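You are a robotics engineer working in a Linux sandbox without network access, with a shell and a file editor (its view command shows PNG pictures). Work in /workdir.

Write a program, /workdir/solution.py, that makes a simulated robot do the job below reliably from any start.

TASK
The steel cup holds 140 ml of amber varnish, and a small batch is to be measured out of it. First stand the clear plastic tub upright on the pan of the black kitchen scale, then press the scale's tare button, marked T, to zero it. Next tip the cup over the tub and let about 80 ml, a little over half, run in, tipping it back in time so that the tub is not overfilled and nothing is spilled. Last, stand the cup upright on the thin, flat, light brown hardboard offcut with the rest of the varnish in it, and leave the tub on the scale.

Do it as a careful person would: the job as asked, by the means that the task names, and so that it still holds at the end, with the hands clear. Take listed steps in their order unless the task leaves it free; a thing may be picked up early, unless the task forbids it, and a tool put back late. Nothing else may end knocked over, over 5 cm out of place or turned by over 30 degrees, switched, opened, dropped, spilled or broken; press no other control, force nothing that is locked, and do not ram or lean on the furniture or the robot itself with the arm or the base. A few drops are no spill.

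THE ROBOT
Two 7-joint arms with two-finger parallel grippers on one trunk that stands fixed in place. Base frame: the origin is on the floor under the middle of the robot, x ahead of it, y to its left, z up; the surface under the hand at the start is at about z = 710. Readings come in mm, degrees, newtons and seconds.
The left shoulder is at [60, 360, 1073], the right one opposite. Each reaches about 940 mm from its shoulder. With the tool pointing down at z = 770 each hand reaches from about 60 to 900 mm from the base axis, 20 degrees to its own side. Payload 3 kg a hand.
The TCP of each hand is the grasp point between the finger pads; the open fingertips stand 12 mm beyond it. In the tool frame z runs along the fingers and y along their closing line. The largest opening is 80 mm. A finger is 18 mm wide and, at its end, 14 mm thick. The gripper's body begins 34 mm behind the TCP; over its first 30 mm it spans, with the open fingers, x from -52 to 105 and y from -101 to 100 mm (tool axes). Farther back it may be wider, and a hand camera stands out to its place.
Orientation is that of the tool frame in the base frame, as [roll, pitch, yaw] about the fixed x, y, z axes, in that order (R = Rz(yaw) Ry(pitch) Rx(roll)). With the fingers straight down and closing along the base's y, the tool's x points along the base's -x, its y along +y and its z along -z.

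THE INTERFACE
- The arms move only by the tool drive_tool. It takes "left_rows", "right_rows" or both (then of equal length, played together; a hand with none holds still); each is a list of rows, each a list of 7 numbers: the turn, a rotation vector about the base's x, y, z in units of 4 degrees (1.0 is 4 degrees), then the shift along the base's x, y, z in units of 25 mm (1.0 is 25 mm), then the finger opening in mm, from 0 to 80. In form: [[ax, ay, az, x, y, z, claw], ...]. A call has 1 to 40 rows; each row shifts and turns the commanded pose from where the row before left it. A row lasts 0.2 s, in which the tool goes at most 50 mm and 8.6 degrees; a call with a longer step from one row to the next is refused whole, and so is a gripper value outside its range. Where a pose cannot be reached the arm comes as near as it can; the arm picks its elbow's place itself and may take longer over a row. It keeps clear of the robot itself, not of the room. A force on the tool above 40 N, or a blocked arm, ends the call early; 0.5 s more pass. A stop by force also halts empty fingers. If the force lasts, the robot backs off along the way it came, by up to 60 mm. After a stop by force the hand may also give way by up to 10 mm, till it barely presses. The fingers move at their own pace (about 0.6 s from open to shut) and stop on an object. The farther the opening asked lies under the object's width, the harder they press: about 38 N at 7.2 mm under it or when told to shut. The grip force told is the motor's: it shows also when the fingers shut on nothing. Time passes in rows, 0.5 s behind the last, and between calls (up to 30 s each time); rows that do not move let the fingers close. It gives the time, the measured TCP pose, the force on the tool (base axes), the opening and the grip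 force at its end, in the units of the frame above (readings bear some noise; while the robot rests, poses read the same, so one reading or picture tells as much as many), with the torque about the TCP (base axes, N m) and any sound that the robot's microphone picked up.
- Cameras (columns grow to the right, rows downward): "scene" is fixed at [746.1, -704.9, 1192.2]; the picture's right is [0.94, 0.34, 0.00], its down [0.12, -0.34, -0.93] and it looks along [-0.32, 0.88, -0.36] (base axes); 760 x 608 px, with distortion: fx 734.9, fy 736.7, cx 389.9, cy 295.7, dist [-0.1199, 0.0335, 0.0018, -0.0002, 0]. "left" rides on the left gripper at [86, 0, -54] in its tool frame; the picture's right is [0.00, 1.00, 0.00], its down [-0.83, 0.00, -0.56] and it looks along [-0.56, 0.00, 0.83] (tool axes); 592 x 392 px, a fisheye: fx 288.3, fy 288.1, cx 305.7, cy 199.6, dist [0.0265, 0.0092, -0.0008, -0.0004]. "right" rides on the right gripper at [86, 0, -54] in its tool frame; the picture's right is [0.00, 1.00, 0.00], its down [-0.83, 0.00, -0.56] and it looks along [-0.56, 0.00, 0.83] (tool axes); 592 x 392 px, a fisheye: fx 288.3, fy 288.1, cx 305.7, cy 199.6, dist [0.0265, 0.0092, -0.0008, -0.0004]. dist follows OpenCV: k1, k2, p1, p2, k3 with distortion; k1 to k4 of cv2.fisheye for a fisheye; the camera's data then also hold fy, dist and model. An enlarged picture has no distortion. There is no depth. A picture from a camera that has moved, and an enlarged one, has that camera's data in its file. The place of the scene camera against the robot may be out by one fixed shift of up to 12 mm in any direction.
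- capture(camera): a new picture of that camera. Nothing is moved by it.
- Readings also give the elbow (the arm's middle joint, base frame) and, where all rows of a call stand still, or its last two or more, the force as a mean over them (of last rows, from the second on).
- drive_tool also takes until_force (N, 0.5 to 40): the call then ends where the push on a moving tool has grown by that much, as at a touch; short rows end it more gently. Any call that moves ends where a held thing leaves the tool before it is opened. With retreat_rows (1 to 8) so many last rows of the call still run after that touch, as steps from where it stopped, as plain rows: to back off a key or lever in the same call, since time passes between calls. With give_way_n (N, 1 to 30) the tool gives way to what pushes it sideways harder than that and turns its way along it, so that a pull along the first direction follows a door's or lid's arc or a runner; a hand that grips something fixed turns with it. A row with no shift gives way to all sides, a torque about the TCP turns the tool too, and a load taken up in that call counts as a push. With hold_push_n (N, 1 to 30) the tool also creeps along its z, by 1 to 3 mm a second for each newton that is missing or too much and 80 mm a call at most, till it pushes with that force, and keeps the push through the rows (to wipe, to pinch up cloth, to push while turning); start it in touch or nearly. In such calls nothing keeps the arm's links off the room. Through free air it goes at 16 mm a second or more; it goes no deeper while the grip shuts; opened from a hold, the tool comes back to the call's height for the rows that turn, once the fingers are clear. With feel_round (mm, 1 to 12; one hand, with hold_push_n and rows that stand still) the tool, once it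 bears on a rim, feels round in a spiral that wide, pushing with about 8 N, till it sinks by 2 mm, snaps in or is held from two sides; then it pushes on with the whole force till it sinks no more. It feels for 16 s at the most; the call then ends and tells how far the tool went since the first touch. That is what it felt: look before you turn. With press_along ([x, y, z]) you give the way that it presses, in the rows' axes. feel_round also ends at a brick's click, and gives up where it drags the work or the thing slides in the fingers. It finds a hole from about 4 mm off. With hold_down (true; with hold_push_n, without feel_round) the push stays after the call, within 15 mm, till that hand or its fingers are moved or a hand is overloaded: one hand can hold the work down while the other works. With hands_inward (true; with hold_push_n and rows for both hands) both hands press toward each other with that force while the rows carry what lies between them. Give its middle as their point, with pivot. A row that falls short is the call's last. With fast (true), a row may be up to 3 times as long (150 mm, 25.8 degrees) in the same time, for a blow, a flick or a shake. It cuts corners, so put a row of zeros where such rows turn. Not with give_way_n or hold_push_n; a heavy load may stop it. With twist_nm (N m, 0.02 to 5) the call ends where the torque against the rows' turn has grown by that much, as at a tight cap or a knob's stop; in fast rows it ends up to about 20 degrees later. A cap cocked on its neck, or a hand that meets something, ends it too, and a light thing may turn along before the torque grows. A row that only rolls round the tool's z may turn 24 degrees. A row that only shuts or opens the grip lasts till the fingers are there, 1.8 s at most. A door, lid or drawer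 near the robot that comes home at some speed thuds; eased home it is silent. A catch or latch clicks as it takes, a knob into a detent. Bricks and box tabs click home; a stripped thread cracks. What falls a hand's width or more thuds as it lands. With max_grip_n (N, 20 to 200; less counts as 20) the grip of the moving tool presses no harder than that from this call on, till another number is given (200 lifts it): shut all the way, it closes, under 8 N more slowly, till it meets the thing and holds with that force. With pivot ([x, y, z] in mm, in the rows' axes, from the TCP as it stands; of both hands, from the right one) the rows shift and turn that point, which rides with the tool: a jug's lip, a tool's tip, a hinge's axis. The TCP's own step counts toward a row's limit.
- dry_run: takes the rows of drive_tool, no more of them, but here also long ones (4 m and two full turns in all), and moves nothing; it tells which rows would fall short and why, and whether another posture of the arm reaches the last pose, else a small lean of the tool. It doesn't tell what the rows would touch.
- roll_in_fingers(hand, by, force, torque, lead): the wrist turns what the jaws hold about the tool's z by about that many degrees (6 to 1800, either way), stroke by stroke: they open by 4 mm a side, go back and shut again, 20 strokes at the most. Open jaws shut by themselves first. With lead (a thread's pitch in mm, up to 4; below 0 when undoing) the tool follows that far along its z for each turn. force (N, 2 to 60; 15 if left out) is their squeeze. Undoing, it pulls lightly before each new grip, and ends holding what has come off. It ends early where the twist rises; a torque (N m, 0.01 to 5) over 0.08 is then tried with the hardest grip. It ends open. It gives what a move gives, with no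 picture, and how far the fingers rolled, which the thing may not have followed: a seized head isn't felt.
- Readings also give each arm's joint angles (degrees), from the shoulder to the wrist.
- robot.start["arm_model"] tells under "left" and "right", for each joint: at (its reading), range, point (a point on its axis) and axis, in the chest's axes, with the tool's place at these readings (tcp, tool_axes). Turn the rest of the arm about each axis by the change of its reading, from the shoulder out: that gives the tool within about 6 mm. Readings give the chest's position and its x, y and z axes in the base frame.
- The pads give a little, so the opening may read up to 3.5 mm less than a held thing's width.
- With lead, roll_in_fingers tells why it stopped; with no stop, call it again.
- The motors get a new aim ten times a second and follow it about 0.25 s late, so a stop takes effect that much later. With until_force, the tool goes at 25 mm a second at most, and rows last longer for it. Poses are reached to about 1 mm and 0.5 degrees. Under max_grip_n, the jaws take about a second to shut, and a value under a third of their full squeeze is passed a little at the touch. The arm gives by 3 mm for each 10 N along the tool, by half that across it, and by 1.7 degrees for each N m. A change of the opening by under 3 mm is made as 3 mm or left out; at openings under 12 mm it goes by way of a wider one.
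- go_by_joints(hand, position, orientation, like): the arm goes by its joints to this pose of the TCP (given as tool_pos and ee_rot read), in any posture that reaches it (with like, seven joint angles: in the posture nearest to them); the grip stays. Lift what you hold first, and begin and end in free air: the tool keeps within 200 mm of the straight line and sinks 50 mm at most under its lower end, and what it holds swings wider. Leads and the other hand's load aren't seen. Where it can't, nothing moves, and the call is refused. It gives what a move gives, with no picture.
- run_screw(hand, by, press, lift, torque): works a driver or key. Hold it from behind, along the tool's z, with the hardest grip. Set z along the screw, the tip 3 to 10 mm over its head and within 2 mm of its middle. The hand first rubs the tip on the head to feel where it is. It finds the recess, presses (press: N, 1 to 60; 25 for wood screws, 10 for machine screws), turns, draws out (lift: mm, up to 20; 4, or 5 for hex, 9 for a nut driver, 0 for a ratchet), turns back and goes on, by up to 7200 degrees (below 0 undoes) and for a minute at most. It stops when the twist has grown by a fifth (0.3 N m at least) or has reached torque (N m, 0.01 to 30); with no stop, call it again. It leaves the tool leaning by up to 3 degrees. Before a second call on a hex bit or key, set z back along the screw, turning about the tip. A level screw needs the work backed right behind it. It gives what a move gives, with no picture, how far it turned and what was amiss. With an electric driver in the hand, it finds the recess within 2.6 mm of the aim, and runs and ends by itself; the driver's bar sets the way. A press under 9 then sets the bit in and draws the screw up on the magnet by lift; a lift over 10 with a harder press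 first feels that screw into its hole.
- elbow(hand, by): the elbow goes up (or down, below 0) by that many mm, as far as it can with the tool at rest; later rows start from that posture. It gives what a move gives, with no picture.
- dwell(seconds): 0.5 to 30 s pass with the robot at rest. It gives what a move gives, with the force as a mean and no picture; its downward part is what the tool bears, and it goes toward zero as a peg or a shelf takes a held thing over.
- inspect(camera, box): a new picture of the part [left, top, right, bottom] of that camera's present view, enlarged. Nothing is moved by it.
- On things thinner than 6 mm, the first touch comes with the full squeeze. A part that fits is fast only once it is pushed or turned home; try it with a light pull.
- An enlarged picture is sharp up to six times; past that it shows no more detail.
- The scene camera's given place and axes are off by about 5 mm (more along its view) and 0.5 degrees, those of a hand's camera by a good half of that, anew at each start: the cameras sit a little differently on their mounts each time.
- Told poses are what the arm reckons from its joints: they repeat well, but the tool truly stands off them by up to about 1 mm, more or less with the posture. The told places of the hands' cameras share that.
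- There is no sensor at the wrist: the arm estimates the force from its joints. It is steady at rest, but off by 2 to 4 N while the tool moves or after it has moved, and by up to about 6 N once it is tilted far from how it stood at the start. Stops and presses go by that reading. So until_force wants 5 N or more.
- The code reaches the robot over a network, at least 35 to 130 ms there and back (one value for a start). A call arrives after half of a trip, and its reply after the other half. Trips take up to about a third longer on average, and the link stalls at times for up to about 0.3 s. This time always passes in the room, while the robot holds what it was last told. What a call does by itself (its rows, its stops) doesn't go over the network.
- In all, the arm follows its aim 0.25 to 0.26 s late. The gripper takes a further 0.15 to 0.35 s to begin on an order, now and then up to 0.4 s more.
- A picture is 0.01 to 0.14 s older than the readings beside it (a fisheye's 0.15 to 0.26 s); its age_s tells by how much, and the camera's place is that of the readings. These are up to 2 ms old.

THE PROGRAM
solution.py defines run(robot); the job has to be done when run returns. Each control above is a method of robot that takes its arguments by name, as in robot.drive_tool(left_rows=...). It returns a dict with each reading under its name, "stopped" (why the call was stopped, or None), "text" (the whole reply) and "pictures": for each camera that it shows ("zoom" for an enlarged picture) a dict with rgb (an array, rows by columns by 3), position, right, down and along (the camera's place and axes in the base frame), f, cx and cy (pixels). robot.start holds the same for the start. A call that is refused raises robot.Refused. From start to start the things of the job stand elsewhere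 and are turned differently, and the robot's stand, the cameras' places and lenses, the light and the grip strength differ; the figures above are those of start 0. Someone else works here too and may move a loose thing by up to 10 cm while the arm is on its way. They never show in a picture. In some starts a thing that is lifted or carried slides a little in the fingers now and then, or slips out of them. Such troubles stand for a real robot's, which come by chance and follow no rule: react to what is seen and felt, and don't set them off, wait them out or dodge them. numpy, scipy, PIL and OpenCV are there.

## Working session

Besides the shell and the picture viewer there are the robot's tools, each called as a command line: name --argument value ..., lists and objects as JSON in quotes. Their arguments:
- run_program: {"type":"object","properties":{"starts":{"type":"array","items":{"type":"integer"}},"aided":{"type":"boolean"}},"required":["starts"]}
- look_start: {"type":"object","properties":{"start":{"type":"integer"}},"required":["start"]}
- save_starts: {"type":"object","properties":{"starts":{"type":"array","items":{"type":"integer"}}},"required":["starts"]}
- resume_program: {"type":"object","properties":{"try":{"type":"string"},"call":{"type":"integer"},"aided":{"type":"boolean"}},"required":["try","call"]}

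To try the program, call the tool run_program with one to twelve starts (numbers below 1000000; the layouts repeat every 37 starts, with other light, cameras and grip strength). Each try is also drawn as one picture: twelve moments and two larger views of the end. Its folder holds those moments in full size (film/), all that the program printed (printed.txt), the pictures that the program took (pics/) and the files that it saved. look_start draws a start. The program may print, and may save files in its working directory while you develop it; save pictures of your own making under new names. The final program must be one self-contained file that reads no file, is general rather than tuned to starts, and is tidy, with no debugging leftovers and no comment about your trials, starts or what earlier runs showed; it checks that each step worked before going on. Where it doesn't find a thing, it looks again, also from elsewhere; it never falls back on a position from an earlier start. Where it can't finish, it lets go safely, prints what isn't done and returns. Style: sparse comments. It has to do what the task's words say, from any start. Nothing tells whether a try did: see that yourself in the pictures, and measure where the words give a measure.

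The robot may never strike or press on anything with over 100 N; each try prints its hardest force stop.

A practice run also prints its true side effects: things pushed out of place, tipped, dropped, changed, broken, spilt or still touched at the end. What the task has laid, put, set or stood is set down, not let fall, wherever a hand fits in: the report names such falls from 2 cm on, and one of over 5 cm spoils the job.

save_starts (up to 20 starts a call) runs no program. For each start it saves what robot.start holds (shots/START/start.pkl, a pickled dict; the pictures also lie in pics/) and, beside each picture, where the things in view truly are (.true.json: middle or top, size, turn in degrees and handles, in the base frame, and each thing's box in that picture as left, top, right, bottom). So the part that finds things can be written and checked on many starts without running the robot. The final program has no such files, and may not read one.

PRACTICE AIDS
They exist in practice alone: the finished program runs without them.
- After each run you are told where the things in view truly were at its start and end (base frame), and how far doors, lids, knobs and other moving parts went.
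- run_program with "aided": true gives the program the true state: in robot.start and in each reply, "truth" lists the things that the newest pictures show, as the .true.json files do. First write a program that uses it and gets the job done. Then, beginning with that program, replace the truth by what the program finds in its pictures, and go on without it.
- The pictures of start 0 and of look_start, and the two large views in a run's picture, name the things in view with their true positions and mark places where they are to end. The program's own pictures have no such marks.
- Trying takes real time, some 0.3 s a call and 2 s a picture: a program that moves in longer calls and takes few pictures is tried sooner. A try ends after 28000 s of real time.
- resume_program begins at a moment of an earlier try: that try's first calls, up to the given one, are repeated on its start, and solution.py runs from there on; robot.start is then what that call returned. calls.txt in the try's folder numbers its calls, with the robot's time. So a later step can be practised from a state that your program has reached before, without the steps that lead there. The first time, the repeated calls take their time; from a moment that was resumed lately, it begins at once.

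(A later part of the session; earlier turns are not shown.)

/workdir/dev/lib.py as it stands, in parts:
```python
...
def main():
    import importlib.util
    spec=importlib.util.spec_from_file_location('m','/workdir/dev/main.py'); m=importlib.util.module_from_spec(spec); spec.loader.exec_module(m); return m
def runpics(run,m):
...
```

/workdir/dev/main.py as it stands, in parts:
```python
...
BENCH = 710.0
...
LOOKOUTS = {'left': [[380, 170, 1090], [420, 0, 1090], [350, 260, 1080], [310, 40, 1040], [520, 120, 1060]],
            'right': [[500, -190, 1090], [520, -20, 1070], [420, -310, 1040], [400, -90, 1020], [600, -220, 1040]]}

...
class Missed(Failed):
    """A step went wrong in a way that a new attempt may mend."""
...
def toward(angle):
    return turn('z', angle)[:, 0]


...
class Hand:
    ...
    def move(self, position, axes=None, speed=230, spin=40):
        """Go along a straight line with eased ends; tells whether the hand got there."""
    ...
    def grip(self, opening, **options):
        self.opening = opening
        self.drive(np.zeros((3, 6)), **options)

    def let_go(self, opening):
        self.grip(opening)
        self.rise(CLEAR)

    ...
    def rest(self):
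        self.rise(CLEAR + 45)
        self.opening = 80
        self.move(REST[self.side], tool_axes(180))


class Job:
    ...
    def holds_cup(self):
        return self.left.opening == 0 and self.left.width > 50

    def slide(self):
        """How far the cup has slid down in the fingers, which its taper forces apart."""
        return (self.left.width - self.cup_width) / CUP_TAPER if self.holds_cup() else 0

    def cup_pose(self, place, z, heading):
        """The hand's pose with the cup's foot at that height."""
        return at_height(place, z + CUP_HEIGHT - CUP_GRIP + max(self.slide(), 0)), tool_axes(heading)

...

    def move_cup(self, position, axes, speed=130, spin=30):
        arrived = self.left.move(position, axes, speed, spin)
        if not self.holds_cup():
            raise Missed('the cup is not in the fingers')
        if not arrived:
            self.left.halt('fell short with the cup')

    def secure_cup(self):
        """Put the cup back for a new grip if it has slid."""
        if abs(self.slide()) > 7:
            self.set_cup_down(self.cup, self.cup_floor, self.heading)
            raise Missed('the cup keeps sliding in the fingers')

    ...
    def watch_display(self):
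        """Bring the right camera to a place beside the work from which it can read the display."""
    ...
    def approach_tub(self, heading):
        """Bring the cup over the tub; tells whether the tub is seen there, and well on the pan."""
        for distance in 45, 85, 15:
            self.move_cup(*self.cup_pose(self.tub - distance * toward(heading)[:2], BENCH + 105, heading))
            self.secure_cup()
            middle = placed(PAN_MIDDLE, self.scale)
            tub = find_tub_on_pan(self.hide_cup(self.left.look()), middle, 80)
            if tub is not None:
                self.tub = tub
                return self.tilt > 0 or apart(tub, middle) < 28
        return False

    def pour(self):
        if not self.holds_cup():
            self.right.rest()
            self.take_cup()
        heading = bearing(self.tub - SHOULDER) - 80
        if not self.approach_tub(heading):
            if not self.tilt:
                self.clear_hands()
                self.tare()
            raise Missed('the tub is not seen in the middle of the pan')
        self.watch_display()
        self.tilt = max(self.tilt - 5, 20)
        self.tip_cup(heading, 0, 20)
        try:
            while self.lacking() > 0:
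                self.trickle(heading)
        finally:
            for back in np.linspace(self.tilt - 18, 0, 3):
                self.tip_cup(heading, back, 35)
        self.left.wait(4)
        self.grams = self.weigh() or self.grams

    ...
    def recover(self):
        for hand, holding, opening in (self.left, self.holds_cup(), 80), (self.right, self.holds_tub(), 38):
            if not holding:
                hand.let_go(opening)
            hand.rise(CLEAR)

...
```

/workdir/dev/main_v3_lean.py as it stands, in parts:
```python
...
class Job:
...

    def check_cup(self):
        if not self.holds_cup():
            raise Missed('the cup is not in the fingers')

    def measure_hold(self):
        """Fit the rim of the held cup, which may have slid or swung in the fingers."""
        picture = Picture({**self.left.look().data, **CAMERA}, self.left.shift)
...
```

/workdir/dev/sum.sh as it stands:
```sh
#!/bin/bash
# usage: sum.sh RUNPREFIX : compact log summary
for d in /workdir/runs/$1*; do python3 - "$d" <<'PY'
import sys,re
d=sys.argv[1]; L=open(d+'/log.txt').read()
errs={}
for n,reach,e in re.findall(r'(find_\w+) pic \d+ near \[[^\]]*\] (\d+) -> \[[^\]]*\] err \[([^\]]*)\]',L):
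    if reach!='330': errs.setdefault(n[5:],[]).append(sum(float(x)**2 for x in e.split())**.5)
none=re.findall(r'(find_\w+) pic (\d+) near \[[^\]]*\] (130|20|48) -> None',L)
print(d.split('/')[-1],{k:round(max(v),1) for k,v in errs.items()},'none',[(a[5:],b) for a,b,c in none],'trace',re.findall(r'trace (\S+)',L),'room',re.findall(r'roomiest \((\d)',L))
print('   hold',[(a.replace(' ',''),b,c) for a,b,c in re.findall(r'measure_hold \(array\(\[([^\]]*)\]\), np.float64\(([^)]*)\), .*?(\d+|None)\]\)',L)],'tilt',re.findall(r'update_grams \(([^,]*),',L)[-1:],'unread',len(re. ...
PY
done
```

```bash
cd /workdir; sed -i "s/^print('   hold'.*/print('   w',sorted(set(round(float(x)) for x in re.findall(r' l (?:take_cup|approach_tub|tip_cup|approach|set_cup_down) \\\\[[^\\\\]]*\\\\] w (\\\\S+)',L))),'tilt',re.findall(r'update_grams \\\\(([^,]*),',L)[-1:],'unread',len(re.findall(r'weigh \\\\(None',L)),re.findall(r'MISSED.*',L))/" dev/sum.sh; bash dev/sum.sh 023; for s in 22 18; do echo == $s; grep -B16 -A18 "MISSED" runs/023_start$s/log.txt | cut -c1-190; done
```

```text
023_start11 {'scale': 2.4, 'tub': 2.3, 'tub_on_pan': 2.4, 'cup': 2.0, 'offcut': 4.5} none [] trace ['-0.04', '0.82', '0.74', '0.74', '0.4', '0.42'] room ['0', '0', '2', '0', '0', '0', '0']
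   w [63, 80] tilt ['64.4'] unread 0 []
023_start14 {'scale': 3.1, 'tub': 3.1, 'tub_on_pan': 3.6, 'cup': 1.5, 'offcut': 2.3} none [] trace ['0.04', '0.85', '0.81', '0.85', '0.43', '0.38'] room ['0', '0', '2', '0', '0', '0', '0']
   w [64, 80] tilt ['64.5'] unread 0 []
023_start16 {'scale': 2.6, 'tub': 1.7, 'tub_on_pan': 2.4, 'cup': 2.2, 'offcut': 4.0} none [] trace ['0.01', '-0.0', '0.92', '0.87', '0.88', '0.37', '0.44'] room ['0', '0', '1', '1', '1', '4', '0', '0', '1', '1']
   w [63, 80] tilt ['63.8'] unread 0 ['MISSED the right hand was stopped or lost its load']
023_start18 {'scale': 3.3, 'tub': 3.3, 'tub_on_pan': 4.5, 'cup': 1.2, 'offcut': 3.5} none [] trace ['0.0', '0.86', '0.82', '0.95', '0.95', '1.0', '0.84', '0.88', '0.89', '0.35', '0.26'] room ['0', '0', '0', '0', '0', '2', '0', '0', '0', '0']
   w [63, 80] tilt ['64.6'] unread 0 ['MISSED the scale is not at zero under the tub']
023_start22 {'scale': 4.0, 'tub': 2.9, 'tub_on_pan': 4.0, 'cup': 2.3, 'offcut': 2.9} none [] trace ['0.03', '0.77', '0.75', '0.99', '0.98', '0.88', '0.71', '0.81', '0.86', '0.41', '0.46'] room ['0', '0', '4', '0', '0', '4', '0', '0', '0', '0']
   w [63, 64, 80] tilt ['64.2'] unread 0 ['MISSED the scale is not at zero under the tub']
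023_start32 {'scale': 2.7, 'tub': 2.3, 'tub_on_pan': 3.5, 'cup': 2.5, 'offcut': 5.2} none [] trace ['0.03', '0.59', '0.64', '0.62', '0.33', '0.18'] room ['0', '0', '0', '0', '0', '1', '1']
   w [65, 80] tilt ['64.2'] unread 0 []
== 22
trace 0.77 0.2
find_tub_on_pan pic 6 near [717.6  66.8] 80 -> [713.1  63.5] err [-1.9 -3.5]
  51.1 r approach [649.6, 42.4, 896.2] w 34.6 F [-0.2, 0.3, -0.4] q [29 43  6 80 -1 61 35] 
find_scale pic 7 near [613.6  67.2] 130 -> [613.8  66.7   0.1] err [-0.2 -3.3]
trace 0.75 0.2
find_tub_on_pan pic 7 near [717.8  67. ] 80 -> [713.1  63.5] err [-1.9 -3.5]
roomiest (4, 220)
  55.7 r tare [614.6, 11.5, 822.9] w 0.0 F [-2.1, 0.9, 0.2] q [ 24  40  11  99 -11  42   0] 
  56.9 r tare [613.3, 12.0, 757.3] w 0.0 F [-2.2, 0.4, 1.2] q [ 24  48  10  97 -12  36   1] 
  59.0 r feel [614.0, 11.6, 741.3] w 0.0 F [1.0, -0.8, 1.4] q [ 25  50  10  96 -12  35   1] stopped in row 7 (right hand): the force on the tool changed by as much as was asked; the 
  60.1 r tare [613.6, 11.8, 821.5] w 0.0 F [0.4, -0.3, 0.0] q [ 24  40  11  99 -11  42   0] 
  63.1 r rise [614.0, 11.9, 855.0] w 79.9 F [2.3, 0.4, -1.2] q [ 23  37  12 100 -10  44   0] 
  65.3 r approach [650.0, 41.4, 896.9] w 79.9 F [-0.6, 0.4, -1.0] q [29 43  6 80 -2 61 35] 
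find_scale pic 8 near [613.8  66.7] 130 -> [613.7  66.8  -0.2] err [-0.3 -3.2]
trace 0.99 0.2
find_tub_on_pan pic 8 near [717.7  66.4] 80 -> [666.4  54.4] err [-0.6 -2.6]
MISSED the scale is not at zero under the tub
  68.9 l grip [420.0, 429.3, 1000.5] w 79.9 F [-0.4, 1.3, -0.9] q [ -4 -27  -7 157  -4  50  -7] 
  72.5 r grip [650.0, 41.7, 897.2] w 37.0 F [-1.0, -1.0, 0.3] q [29 43  6 80 -2 61 35] 
  73.3 r approach [649.3, 41.6, 896.3] w 37.0 F [-0.3, -0.1, 0.2] q [29 42  6 81 -2 61 35] 
find_scale pic 9 near [613.7  66.8] 130 -> [613.6  66.9   0.1] err [-0.4 -3.1]
trace 0.98 0.2
find_tub_on_pan pic 9 near [717.6  67. ] 80 -> [665.9  54.2] err [-1.1 -2.8]
roomiest (0, 230)
  77.8 r <lambda> [628.7, 9.4, 875.0] w 37.0 F [-1.1, 0.7, 0.2] q [ 34  33  -1 103   5  37  69] 
trace 0.88 0.2
find_tub_on_pan pic 10 near [665.9  54.2] 130 -> [666.1  54.9] err [-0.9 -2.1]
roomiest (0, 230)
  81.0 r take_tub [633.6, 16.6, 814.9] w 37.0 F [0.1, 0.4, -0.2] q [ 34  41  -1 100   5  32  69] 
trace 0.71 0.2
find_tub_on_pan pic 11 near [666.1  54.9] 20 -> [666.3  55.1] err [-0.7 -1.9]
  83.2 r take_tub [635.5, 17.8, 794.5] w 37.0 F [-1.4, 0.3, -0.5] q [34 44 -1 99  5 31 69] 
  85.7 r feel [637.5, 22.1, 760.6] w 37.0 F [0.3, 0.2, 1.0] q [34 48 -1 96  5 29 70] 
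  88.6 r grip [637.6, 22.6, 762.3] w 4.8 F [0.7, 0.1, 3.5] q [34 48 -1 96  6 28 69] 
  90.4 r take_tub [637.0, 22.4, 851.0] w 4.6 F [-0.8, -0.2, -0.9] q [35 38 -2 99  5 36 70] 
== 18
trace 0.86 0.2
find_tub_on_pan pic 6 near [715.4  18.5] 80 -> [710.6  17. ] err [-4.4 -1. ]
  50.3 r approach [647.2, -6.1, 897.1] w 34.3 F [1.2, 0.3, -2.3] q [31 37  0 90  3 58 29] 
find_scale pic 7 near [611.4  18.8] 130 -> [611.6  18.9   0.1] err [-2.4 -1.1]
trace 0.82 0.2
find_tub_on_pan pic 7 near [715.6  19.1] 80 -> [710.8  17.1] err [-4.2 -0.9]
roomiest (0, 180)
  53.8 r tare [612.2, -36.0, 824.0] w 19.2 F [0.9, 1.3, -0.7] q [ 32  35  -2 107   1  38  30] 
  55.0 r tare [612.0, -36.4, 756.3] w 0.0 F [1.8, 1.6, 1.2] q [ 32  44  -1 104   2  32  30] 
  57.2 r feel [611.8, -35.9, 740.3] w 0.0 F [0.5, 0.8, 3.1] q [ 32  46  -1 103   2  31  30] stopped in row 7 (right hand): the force on the tool changed by as much as was asked; the 
  58.4 r tare [611.5, -36.0, 821.5] w 0.0 F [1.1, 0.2, -1.4] q [ 32  36  -1 107   1  38  29] 
  61.9 r rise [611.3, -36.4, 856.2] w 80.1 F [2.8, 0.6, -1.2] q [ 32  32  -1 107   1  41  30] 
  63.0 r approach [647.6, -5.9, 896.7] w 80.1 F [0.1, 1.8, -1.3] q [30 37  0 90  3 57 29] 
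find_scale pic 8 near [611.6  18.9] 130 -> [611.3  18.8  -0. ] err [-2.7 -1.2]
trace 0.95 0.2
find_tub_on_pan pic 8 near [715.3  18.7] 80 -> [661.4  19.3] err [-3.6 -0.7]
MISSED the scale is not at zero under the tub
  66.4 l grip [420.2, 429.8, 999.4] w 80.1 F [0.7, -0.9, -0.5] q [  2 -27 -13 157  -8  50  -5] 
  70.3 r grip [647.6, -6.1, 896.4] w 37.1 F [0.6, 2.3, -1.5] q [30 37  0 90  3 58 29] 
  71.1 r approach [647.6, -6.1, 896.4] w 37.1 F [0.6, 2.3, -1.5] q [30 37  0 90  3 58 29] 
find_scale pic 9 near [611.3  18.8] 130 -> [611.4  18.9   0. ] err [-2.6 -1.1]
trace 0.95 0.2
find_tub_on_pan pic 9 near [715.4  18.9] 80 -> [661.6  19.4] err [-3.4 -0.6]
roomiest (0, 230)
  75.3 r <lambda> [624.4, -25.1, 874.1] w 37.1 F [2.9, 0.6, -1.5] q [ 37  30  -7 109  10  35  64] 
trace 1.0 0.2
find_tub_on_pan pic 10 near [661.6  19.4] 130 -> [661.   20.1] err [-4.   0.1]
roomiest (0, 230)
  78.3 r take_tub [628.5, -17.7, 815.2] w 37.1 F [0.6, 1.5, 0.3] q [ 36  38  -5 106  11  30  63] 
trace 0.84 0.2
find_tub_on_pan pic 11 near [661.   20.1] 20 -> [661.4  20.6] err [-3.6  0.6]
  80.5 r take_tub [630.4, -17.4, 794.4] w 37.1 F [0.9, 1.1, -0.3] q [ 35  41  -4 105  11  28  62] 
  83.1 r feel [633.3, -13.2, 760.7] w 37.1 F [0.9, 1.9, -0.1] q [ 35  46  -4 102  12  26  62] 
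  86.7 r grip [633.4, -12.9, 762.4] w 3.8 F [1.4, 1.8, 3.1] q [ 35  45  -4 102  12  26  62] 
  88.5 r take_tub [632.8, -13.0, 850.5] w 3.8 F [1.4, 2.3, 0.3] q [ 36  35  -6 105  10  34  64] 
```

```bash
cd /workdir; grep -B12 -A42 "MISSED" runs/023_start16/log.txt | cut -c1-170; echo; sed -n 14,50p runs/023_start32/log.txt | cut -c1-170
```

```text
trace 0.01 0.2
find_tub_on_pan pic 2 near [717.2  19.4] 80 -> None err None
roomiest (0, 230)
  19.4 r <lambda> [456.6, -326.4, 856.0] w 37.6 F [-1.7, -1.1, -1.1] q [  7   1   0 159  19  16  28] 
find_tub pic 3 near [ 493.9 -281.9] 130 -> [ 494.1 -281.8] err [-0.9 -0.8]
roomiest (0, 230)
  21.7 r take_tub [461.8, -320.4, 796.8] w 37.6 F [-0.7, -1.8, 1.5] q [  5  14   4 155  30   7  20] 
find_tub pic 4 near [ 494.1 -281.8] 20 -> [ 493.5 -281.8] err [-1.5 -0.8]
  23.7 r take_tub [462.7, -318.5, 777.0] w 37.6 F [-1.2, -0.9, -0.5] q [  1  18  10 154  34   3  16] 
  26.5 r feel [464.8, -315.8, 741.1] w 37.6 F [-0.7, -0.9, 1.5] q [ -4  26  14 151  35  -2  14] 
  29.9 r grip [465.9, -315.3, 743.1] w 2.8 F [-1.9, -1.0, 3.3] q [ -4  26  14 151  35  -2  13] 
  31.6 r take_tub [464.7, -315.2, 827.4] w 0.0 F [-0.3, -1.2, -1.6] q [  9   8   0 157  24  11  25] stopped in row 6 (right hand): the held thing left the tool; the comma
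MISSED the right hand was stopped or lost its load
  32.8 l grip [420.3, 430.1, 999.8] w 80.0 F [0.1, 1.0, 0.1] q [ -1 -27 -10 157  -6  50  -6] 
  34.5 r grip [464.9, -315.3, 827.2] w 38.0 F [-0.2, -0.6, -1.3] q [  9   8   0 157  24  11  25] 
  35.5 r rise [464.9, -315.9, 854.6] w 38.0 F [-2.1, -1.8, -0.9] q [ 10   2  -3 158  18  16  30] 
  36.3 r rise [465.0, -315.8, 855.7] w 38.0 F [-0.7, -2.5, -1.6] q [ 10   2  -3 158  18  16  30] 
  39.2 r approach [648.9, -5.3, 896.5] w 38.0 F [-1.3, -1.8, -0.3] q [25 38  7 89 -2 58 31] 
find_scale pic 5 near [613.2  18.8] 130 -> [613.3  18.4  -0.1] err [-0.7 -1.6]
trace -0.0 0.2
find_tub_on_pan pic 5 near [717.3  18.3] 80 -> None err None
roomiest (1, 205)
  45.2 r <lambda> [441.5, -305.9, 856.2] w 38.0 F [0.1, 0.8, -0.7] q [ 16  -1  -7 163  10  12  64] 
find_tub pic 6 near [ 494.1 -281.8] 130 -> [ 463.8 -327.9] err [-1.2  0.1]
roomiest (1, 205)
  47.7 r <lambda> [410.7, -353.0, 856.2] w 38.0 F [-1.2, -2.6, -0.7] q [ 12  -6 -10 169   8  11  59] 
find_tub pic 7 near [ 463.8 -327.9] 130 -> [ 463.8 -328. ] err [-1.2 -0. ]
roomiest (1, 205)
  50.1 r take_tub [418.5, -349.5, 796.8] w 38.0 F [0.5, -1.3, 0.2] q [  8  11   4 161  52   1  24] 
find_tub pic 8 near [ 463.8 -328. ] 20 -> [ 463.7 -328.1] err [-1.3 -0.1]
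  52.1 r take_tub [420.0, -348.7, 777.2] w 38.0 F [-0.9, -1.5, 0.0] q [  0  17  13 158  62  -2  16] 
  54.9 r feel [423.7, -346.3, 741.7] w 38.0 F [-1.2, -0.7, -0.9] q [-17  28  29 153  65 -12   8] 
  57.9 r grip [424.5, -345.8, 743.7] w 2.8 F [-3.1, -3.3, 1.5] q [-20  29  32 154  64 -14   8] 
  59.8 r take_tub [422.8, -346.1, 831.7] w 2.8 F [-2.0, -1.9, -1.4] q [ 25   2 -18 165  24   6  48] 
  64.6 r approach [655.3, 30.8, 834.5] w 2.8 F [-3.4, -1.1, -0.7] q [ 43  43 -12  93  13  38  80] 
find_scale pic 9 near [613.3  18.4] 130 -> [613.6  18.9   0.2] err [-0.4 -1.1]
  67.2 r set_tub_down [681.9, -6.7, 830.4] w 2.8 F [-0.2, -1.0, -0.2] q [ 39  44 -11  92  14  38  76] 
  68.5 r set_tub_down [681.6, -5.2, 782.4] w 2.8 F [-1.3, -1.1, -0.2] q [ 39  50 -10  91  14  34  76] 
  71.0 r feel [682.0, -5.1, 762.0] w 2.8 F [-0.9, -3.8, 2.7] q [ 38  52 -10  90  15  32  75] stopped in row 8 (right hand): the force on the tool changed by as much as wa
  72.5 r grip [681.3, -6.3, 761.1] w 33.7 F [-1.2, -1.9, -0.7] q [ 38  52 -10  90  15  32  75] 
  74.1 r rise [681.4, -5.7, 854.8] w 33.7 F [-1.6, -1.6, -0.9] q [ 40  42 -12  93  13  40  76] 
  74.9 r rise [681.4, -5.7, 855.1] w 33.7 F [-1.6, -1.6, -0.6] q [ 40  42 -12  93  13  40  76] 
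  77.6 r approach [650.2, -6.2, 898.2] w 33.7 F [-1.8, -1.3, -1.4] q [31 38 -1 89  4 58 28] 
find_scale pic 10 near [613.6  18.9] 130 -> [613.6  18.4   0. ] err [-0.4 -1.6]
trace 0.92 0.2
find_tub_on_pan pic 10 near [717.6  18.4] 80 -> [713.8  16.2] err [-1.2 -1.8]
  80.9 r approach [649.2, -6.3, 896.5] w 33.7 F [-0.1, -2.7, -0.1] q [32 38 -1 89  4 58 29] 
find_scale pic 11 near [613.6  18.4] 130 -> [613.3  18.6   0.1] err [-0.7 -1.4]
trace 0.87 0.2
find_tub_on_pan pic 11 near [717.3  18.7] 80 -> [713.7  16.5] err [-1.3 -1.5]
roomiest (4, 220)
  85.6 r tare [613.6, -36.5, 823.0] w 0.0 F [-0.7, -1.0, -0.5] q [ 26  36   5 106  -4  38  -8] 
  86.7 r tare [613.2, -36.8, 757.6] w 0.0 F [-1.9, -2.0, 0.8] q [ 26  44   4 104  -5  33  -6] 
  88.9 r feel [613.3, -35.6, 740.9] w 0.0 F [-0.7, -3.8, 1.6] q [ 27  46   4 103  -6  32  -6] stopped in row 7 (right hand): the force on the tool changed by as much as w
  90.0 r tare [612.5, -36.8, 821.9] w 0.0 F [-0.8, -2.2, -1.4] q [ 26  36   5 106  -5  38  -7] 

find_tub pic 3 near [ 516.7 -251.3] 130 -> [ 517.5 -250.3] err [-1.5  1.7]
roomiest (0, 230)
  22.1 r take_tub [485.2, -289.2, 797.1] w 37.8 F [-2.3, -0.1, 1.0] q [  6  16   6 152  22   7  30] 
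find_tub pic 4 near [ 517.5 -250.3] 20 -> [ 517.  -250.8] err [-2.   1.2]
  24.1 r take_tub [486.1, -287.8, 776.9] w 37.8 F [-0.9, 0.6, 0.5] q [  5  20   7 150  23   5  29] 
  26.9 r feel [488.3, -284.5, 741.6] w 37.8 F [0.9, 1.0, -0.1] q [  3  28  10 148  24   0  28] 
  29.7 r grip [489.6, -284.1, 743.1] w 2.8 F [1.2, 0.4, 2.7] q [  2  27  10 148  24   0  27] 
  31.5 r take_tub [488.7, -284.7, 831.5] w 2.5 F [-0.6, 1.1, -1.3] q [ 10  10   2 152  18  14  34] 
  35.9 r approach [653.5, 82.6, 835.4] w 2.8 F [-0.7, -0.7, 0.2] q [42 47 -6 85  6 41 88] 
find_scale pic 5 near [612.   70.6] 130 -> [612.8  71.    0.1] err [-1.2  1. ]
  38.5 r set_tub_down [681.4, 45.4, 829.7] w 2.8 F [0.2, -0.3, 1.4] q [38 48 -6 84  7 41 84] 
  39.7 r set_tub_down [680.1, 46.2, 782.0] w 2.8 F [0.1, 1.4, 0.0] q [38 54 -5 82  7 38 84] 
  42.1 r feel [682.0, 47.0, 760.5] w 2.8 F [-0.9, 0.0, 4.4] q [37 56 -5 81  7 35 84] 
  44.5 r grip [682.2, 46.9, 761.9] w 33.6 F [0.4, -0.1, -0.9] q [37 56 -5 82  8 35 84] 
  46.0 r rise [681.2, 46.1, 849.9] w 33.6 F [-0.6, -0.5, -2.3] q [38 46 -6 84  7 43 84] 
  46.8 r rise [681.5, 46.2, 855.4] w 33.6 F [0.3, -0.2, -2.1] q [38 46 -6 84  7 43 84] 
  49.6 r approach [648.4, 46.1, 897.0] w 33.6 F [-0.8, 0.5, -0.5] q [30 43  5 81 -1 61 34] 
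find_scale pic 6 near [612.8  71. ] 130 -> [612.4  70.8   0.2] err [-1.6  0.8]
trace 0.59 0.2
find_tub_on_pan pic 6 near [716.4  71.2] 80 -> [724.   80.2] err [-3.   1.2]
  52.6 r approach [648.2, 46.3, 896.5] w 33.6 F [-0.7, 0.7, -0.2] q [30 43  5 80 -1 61 34] 
find_scale pic 7 near [612.4  70.8] 130 -> [612.2  70.3  -0. ] err [-1.8  0.3]
trace 0.64 0.2
find_tub_on_pan pic 7 near [716.2  70.3] 80 -> [723.6  79.7] err [-3.4  0.7]
roomiest (0, 180)
  55.9 r tare [612.5, 14.9, 823.0] w 9.2 F [-0.1, 1.2, -1.0] q [31 40  4 99 -3 41 36] 
  57.1 r tare [612.2, 15.6, 757.1] w 0.0 F [-1.7, -1.4, 1.7] q [32 47  3 97 -4 36 37] 
  59.2 r feel [612.4, 15.7, 741.6] w 0.0 F [-3.2, -1.6, 2.2] q [32 49  3 96 -4 35 37] stopped in row 7 (right hand): the force on the tool changed by as much as was asked
  60.4 r tare [611.6, 14.7, 821.9] w 0.0 F [0.6, -0.7, -3.0] q [31 40  4 99 -4 42 36] 
  63.9 r rise [611.6, 15.1, 854.9] w 79.8 F [0.6, 1.2, -1.6] q [ 31  36   4 100  -3  44  36] 
  65.1 r approach [647.7, 44.9, 896.6] w 79.8 F [-2.1, 0.2, -0.4] q [30 43  5 80 -1 62 34] 
find_scale pic 8 near [612.2  70.3] 130 -> [612.2  70.6   0.2] err [-1.8  0.6]
trace 0.62 0.2
find_tub_on_pan pic 8 near [716.2  71. ] 80 -> [723.8  79.7] err [-3.2  0.7]
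weigh (0, 70.5)
  71.4 r rise [647.7, 44.8, 899.6] w 79.8 F [-1.6, 1.1, 0.0] q [30 42  5 80 -1 62 34] 
  75.8 r rest [400.6, -470.3, 1000.0] w 79.8 F [0.2, 0.4, 0.0] q [ -2 -29 -17 158 -11  51 -10] 
```

```bash
cd /workdir; cp dev/main.py dev/main_v4.py; python3 - <<'E'
p='/workdir/dev/main.py'; s=open(p).read()
def rep(a,b):
    global s
    assert s.count(a)==1,(a,s.count(a)); s=s.replace(a,b)
rep("""            'right': [[500, -190, 1090], [520, -20, 1070], [420, -310, 1040], [400, -90, 1020], [600, -220, 1040]]}""",
"""            'right': [[500, -190, 1090], [520, -20, 1070], [420, -310, 1040], [400, -90, 1020], [600, -220, 1040],
                      [670, 120, 1050]]}""")
rep("""    def move_cup(self, position, axes, speed=130, spin=30):
        arrived = self.left.move(position, axes, speed, spin)
        if not self.holds_cup():
            raise Missed('the cup is not in the fingers')
""","""    def move_cup(self, position, axes, speed=130, spin=30):
        self.check_cup()
        arrived = self.left.move(position, axes, speed, spin)
        self.check_cup()
""")
rep("""    def slide(self):
""","""    def check_cup(self):
        if not self.holds_cup():
            raise Missed('the cup is not in the fingers')

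    def slide(self):
""")
rep("""        if abs(self.slide()) > 7:
            self.set_cup_down""","""        if abs(self.slide()) > 7:
            self.right.rest()
            self.set_cup_down""")
rep("""        \"\"\"Bring the cup over the tub; tells whether the tub is seen there, and well on the pan.\"\"\"
        for distance in 45, 85, 15:
            self.move_cup(*self.cup_pose(self.tub - distance * toward(heading)[:2], BENCH + 105, heading))
            self.secure_cup()
""","""        \"\"\"Bring the cup to the tub and a camera to the display; tells whether the tub is seen well on the pan.\"\"\"
        for distance in 45, 85, 15:
            self.move_cup(*self.cup_pose(self.tub - distance * toward(heading)[:2], BENCH + 105, heading))
            self.secure_cup()
            self.watch_display()
""")
rep("""            raise Missed('the tub is not seen in the middle of the pan')
        self.watch_display()
""","""            raise Missed('the tub is not seen in the middle of the pan')
""")
rep("""            if not holding:
                hand.let_go(opening)
""","""            if hand.opening == 0 and not holding:
                hand.grip(opening)
""")
open(p,'w').write(s)
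E
sed -n '/def watch_display/,/def stand_cup/p' dev/main.py
```

```text
    def watch_display(self):
        """Bring the right camera to a place beside the work from which it can read the display."""
        for offset in [-225, -225, 255], [-180, -270, 270], [-270, -170, 240]:
            self.right.aim(at_height(self.scale, PAN) + offset, tool_axes(bearing(offset), -10))
            scale = find_scale(self.right.look(), self.scale, 130)
            self.scale = self.scale if scale is None else scale
            grams = self.weigh(4)
            if grams is not None:
                self.grams = grams
                return
        raise Missed('the display could not be read')

    def tip_cup(self, heading, tilt, spin):
        """Tip the cup away from the camera, about its lip, which is kept as low over the tub as the foot allows."""
        angle = np.radians(tilt)
        foot_below_lip = CUP_HEIGHT * np.cos(angle) - (CUP_RADIUS - CUP_FOOT) * np.sin(angle)
        lip = at_height(self.tub, PAN + TUB_HEIGHT + 12 + max(foot_below_lip, 14)) - 5 * toward(heading)
        axes = tool_axes(heading, tilt)
        self.move_cup(lip - axes @ [-CUP_RADIUS, 0, max(self.slide(), 0) - CUP_GRIP], axes, 100, spin)

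    def content(self):
        """Grams that the cup held at first, from what has run out at its present tilt."""
        return self.grams + GRAMS_PER_DEGREE * (EMPTY_TILT - self.tilt)

    def lacking(self):
        return round(np.clip(BATCH_SHARE * self.content(), *np.multiply(BATCH_ML, GRAMS_PER_ML))) - self.grams

    def update_grams(self):
        """Read the display while varnish runs; tells by how much it has risen."""
        for _ in range(3):
            grams = self.weigh(1)
            if grams is not None and -3 <= grams - self.grams <= 35:
                gain, self.grams = grams - self.grams, grams
                return gain
        raise Missed('the display gives no sound reading')

    def trickle(self, heading):
        """Tip on whenever the flow slackens, ever more gently, and tip back just before the batch is complete."""
        self.tip_cup(heading, self.tilt, 15)
        gain = self.update_grams()
        while self.lacking() > 1.5 * gain:
            if abs(self.slide()) > 9:
                raise Missed('the cup keeps sliding in the fingers')
            if gain < max(self.lacking() / 6, 1):
                if self.tilt > EMPTY_TILT or self.content() < 0.8 * BATCH_ML[0] * GRAMS_PER_ML:
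                    raise Failed('no more varnish reaches the tub')
                self.tilt += np.clip(self.lacking() / 12, 0.5, 4)
                self.tip_cup(heading, self.tilt, 15)
            gain = self.update_grams()
        self.tip_cup(heading, self.tilt - 18, 40)
        self.left.wait(3)
        self.update_grams()

    def approach_tub(self, heading):
        """Bring the cup to the tub and a camera to the display; tells whether the tub is seen well on the pan."""
        for distance in 45, 85, 15:
            self.move_cup(*self.cup_pose(self.tub - distance * toward(heading)[:2], BENCH + 105, heading))
            self.secure_cup()
            self.watch_display()
            middle = placed(PAN_MIDDLE, self.scale)
            tub = find_tub_on_pan(self.hide_cup(self.left.look()), middle, 80)
            if tub is not None:
                self.tub = tub
                return self.tilt > 0 or apart(tub, middle) < 28
        return False

    def pour(self):
        if not self.holds_cup():
            self.right.rest()
            self.take_cup()
        heading = bearing(self.tub - SHOULDER) - 80
        if not self.approach_tub(heading):
            if not self.tilt:
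                self.clear_hands()
                self.tare()
            raise Missed('the tub is not seen in the middle of the pan')
        self.tilt = max(self.tilt - 5, 20)
        self.tip_cup(heading, 0, 20)
        try:
            while self.lacking() > 0:
                self.trickle(heading)
        finally:
            for back in np.linspace(self.tilt - 18, 0, 3):
                self.tip_cup(heading, back, 35)
        self.left.wait(4)
        self.grams = self.weigh() or self.grams

    def stand_cup(self):
```

```bash
cd /workdir; cat dev/main.py dev/tail.py > solution.py; python3 -c "import ast;ast.parse(open('solution.py').read())"
```

```text
(no output)
```

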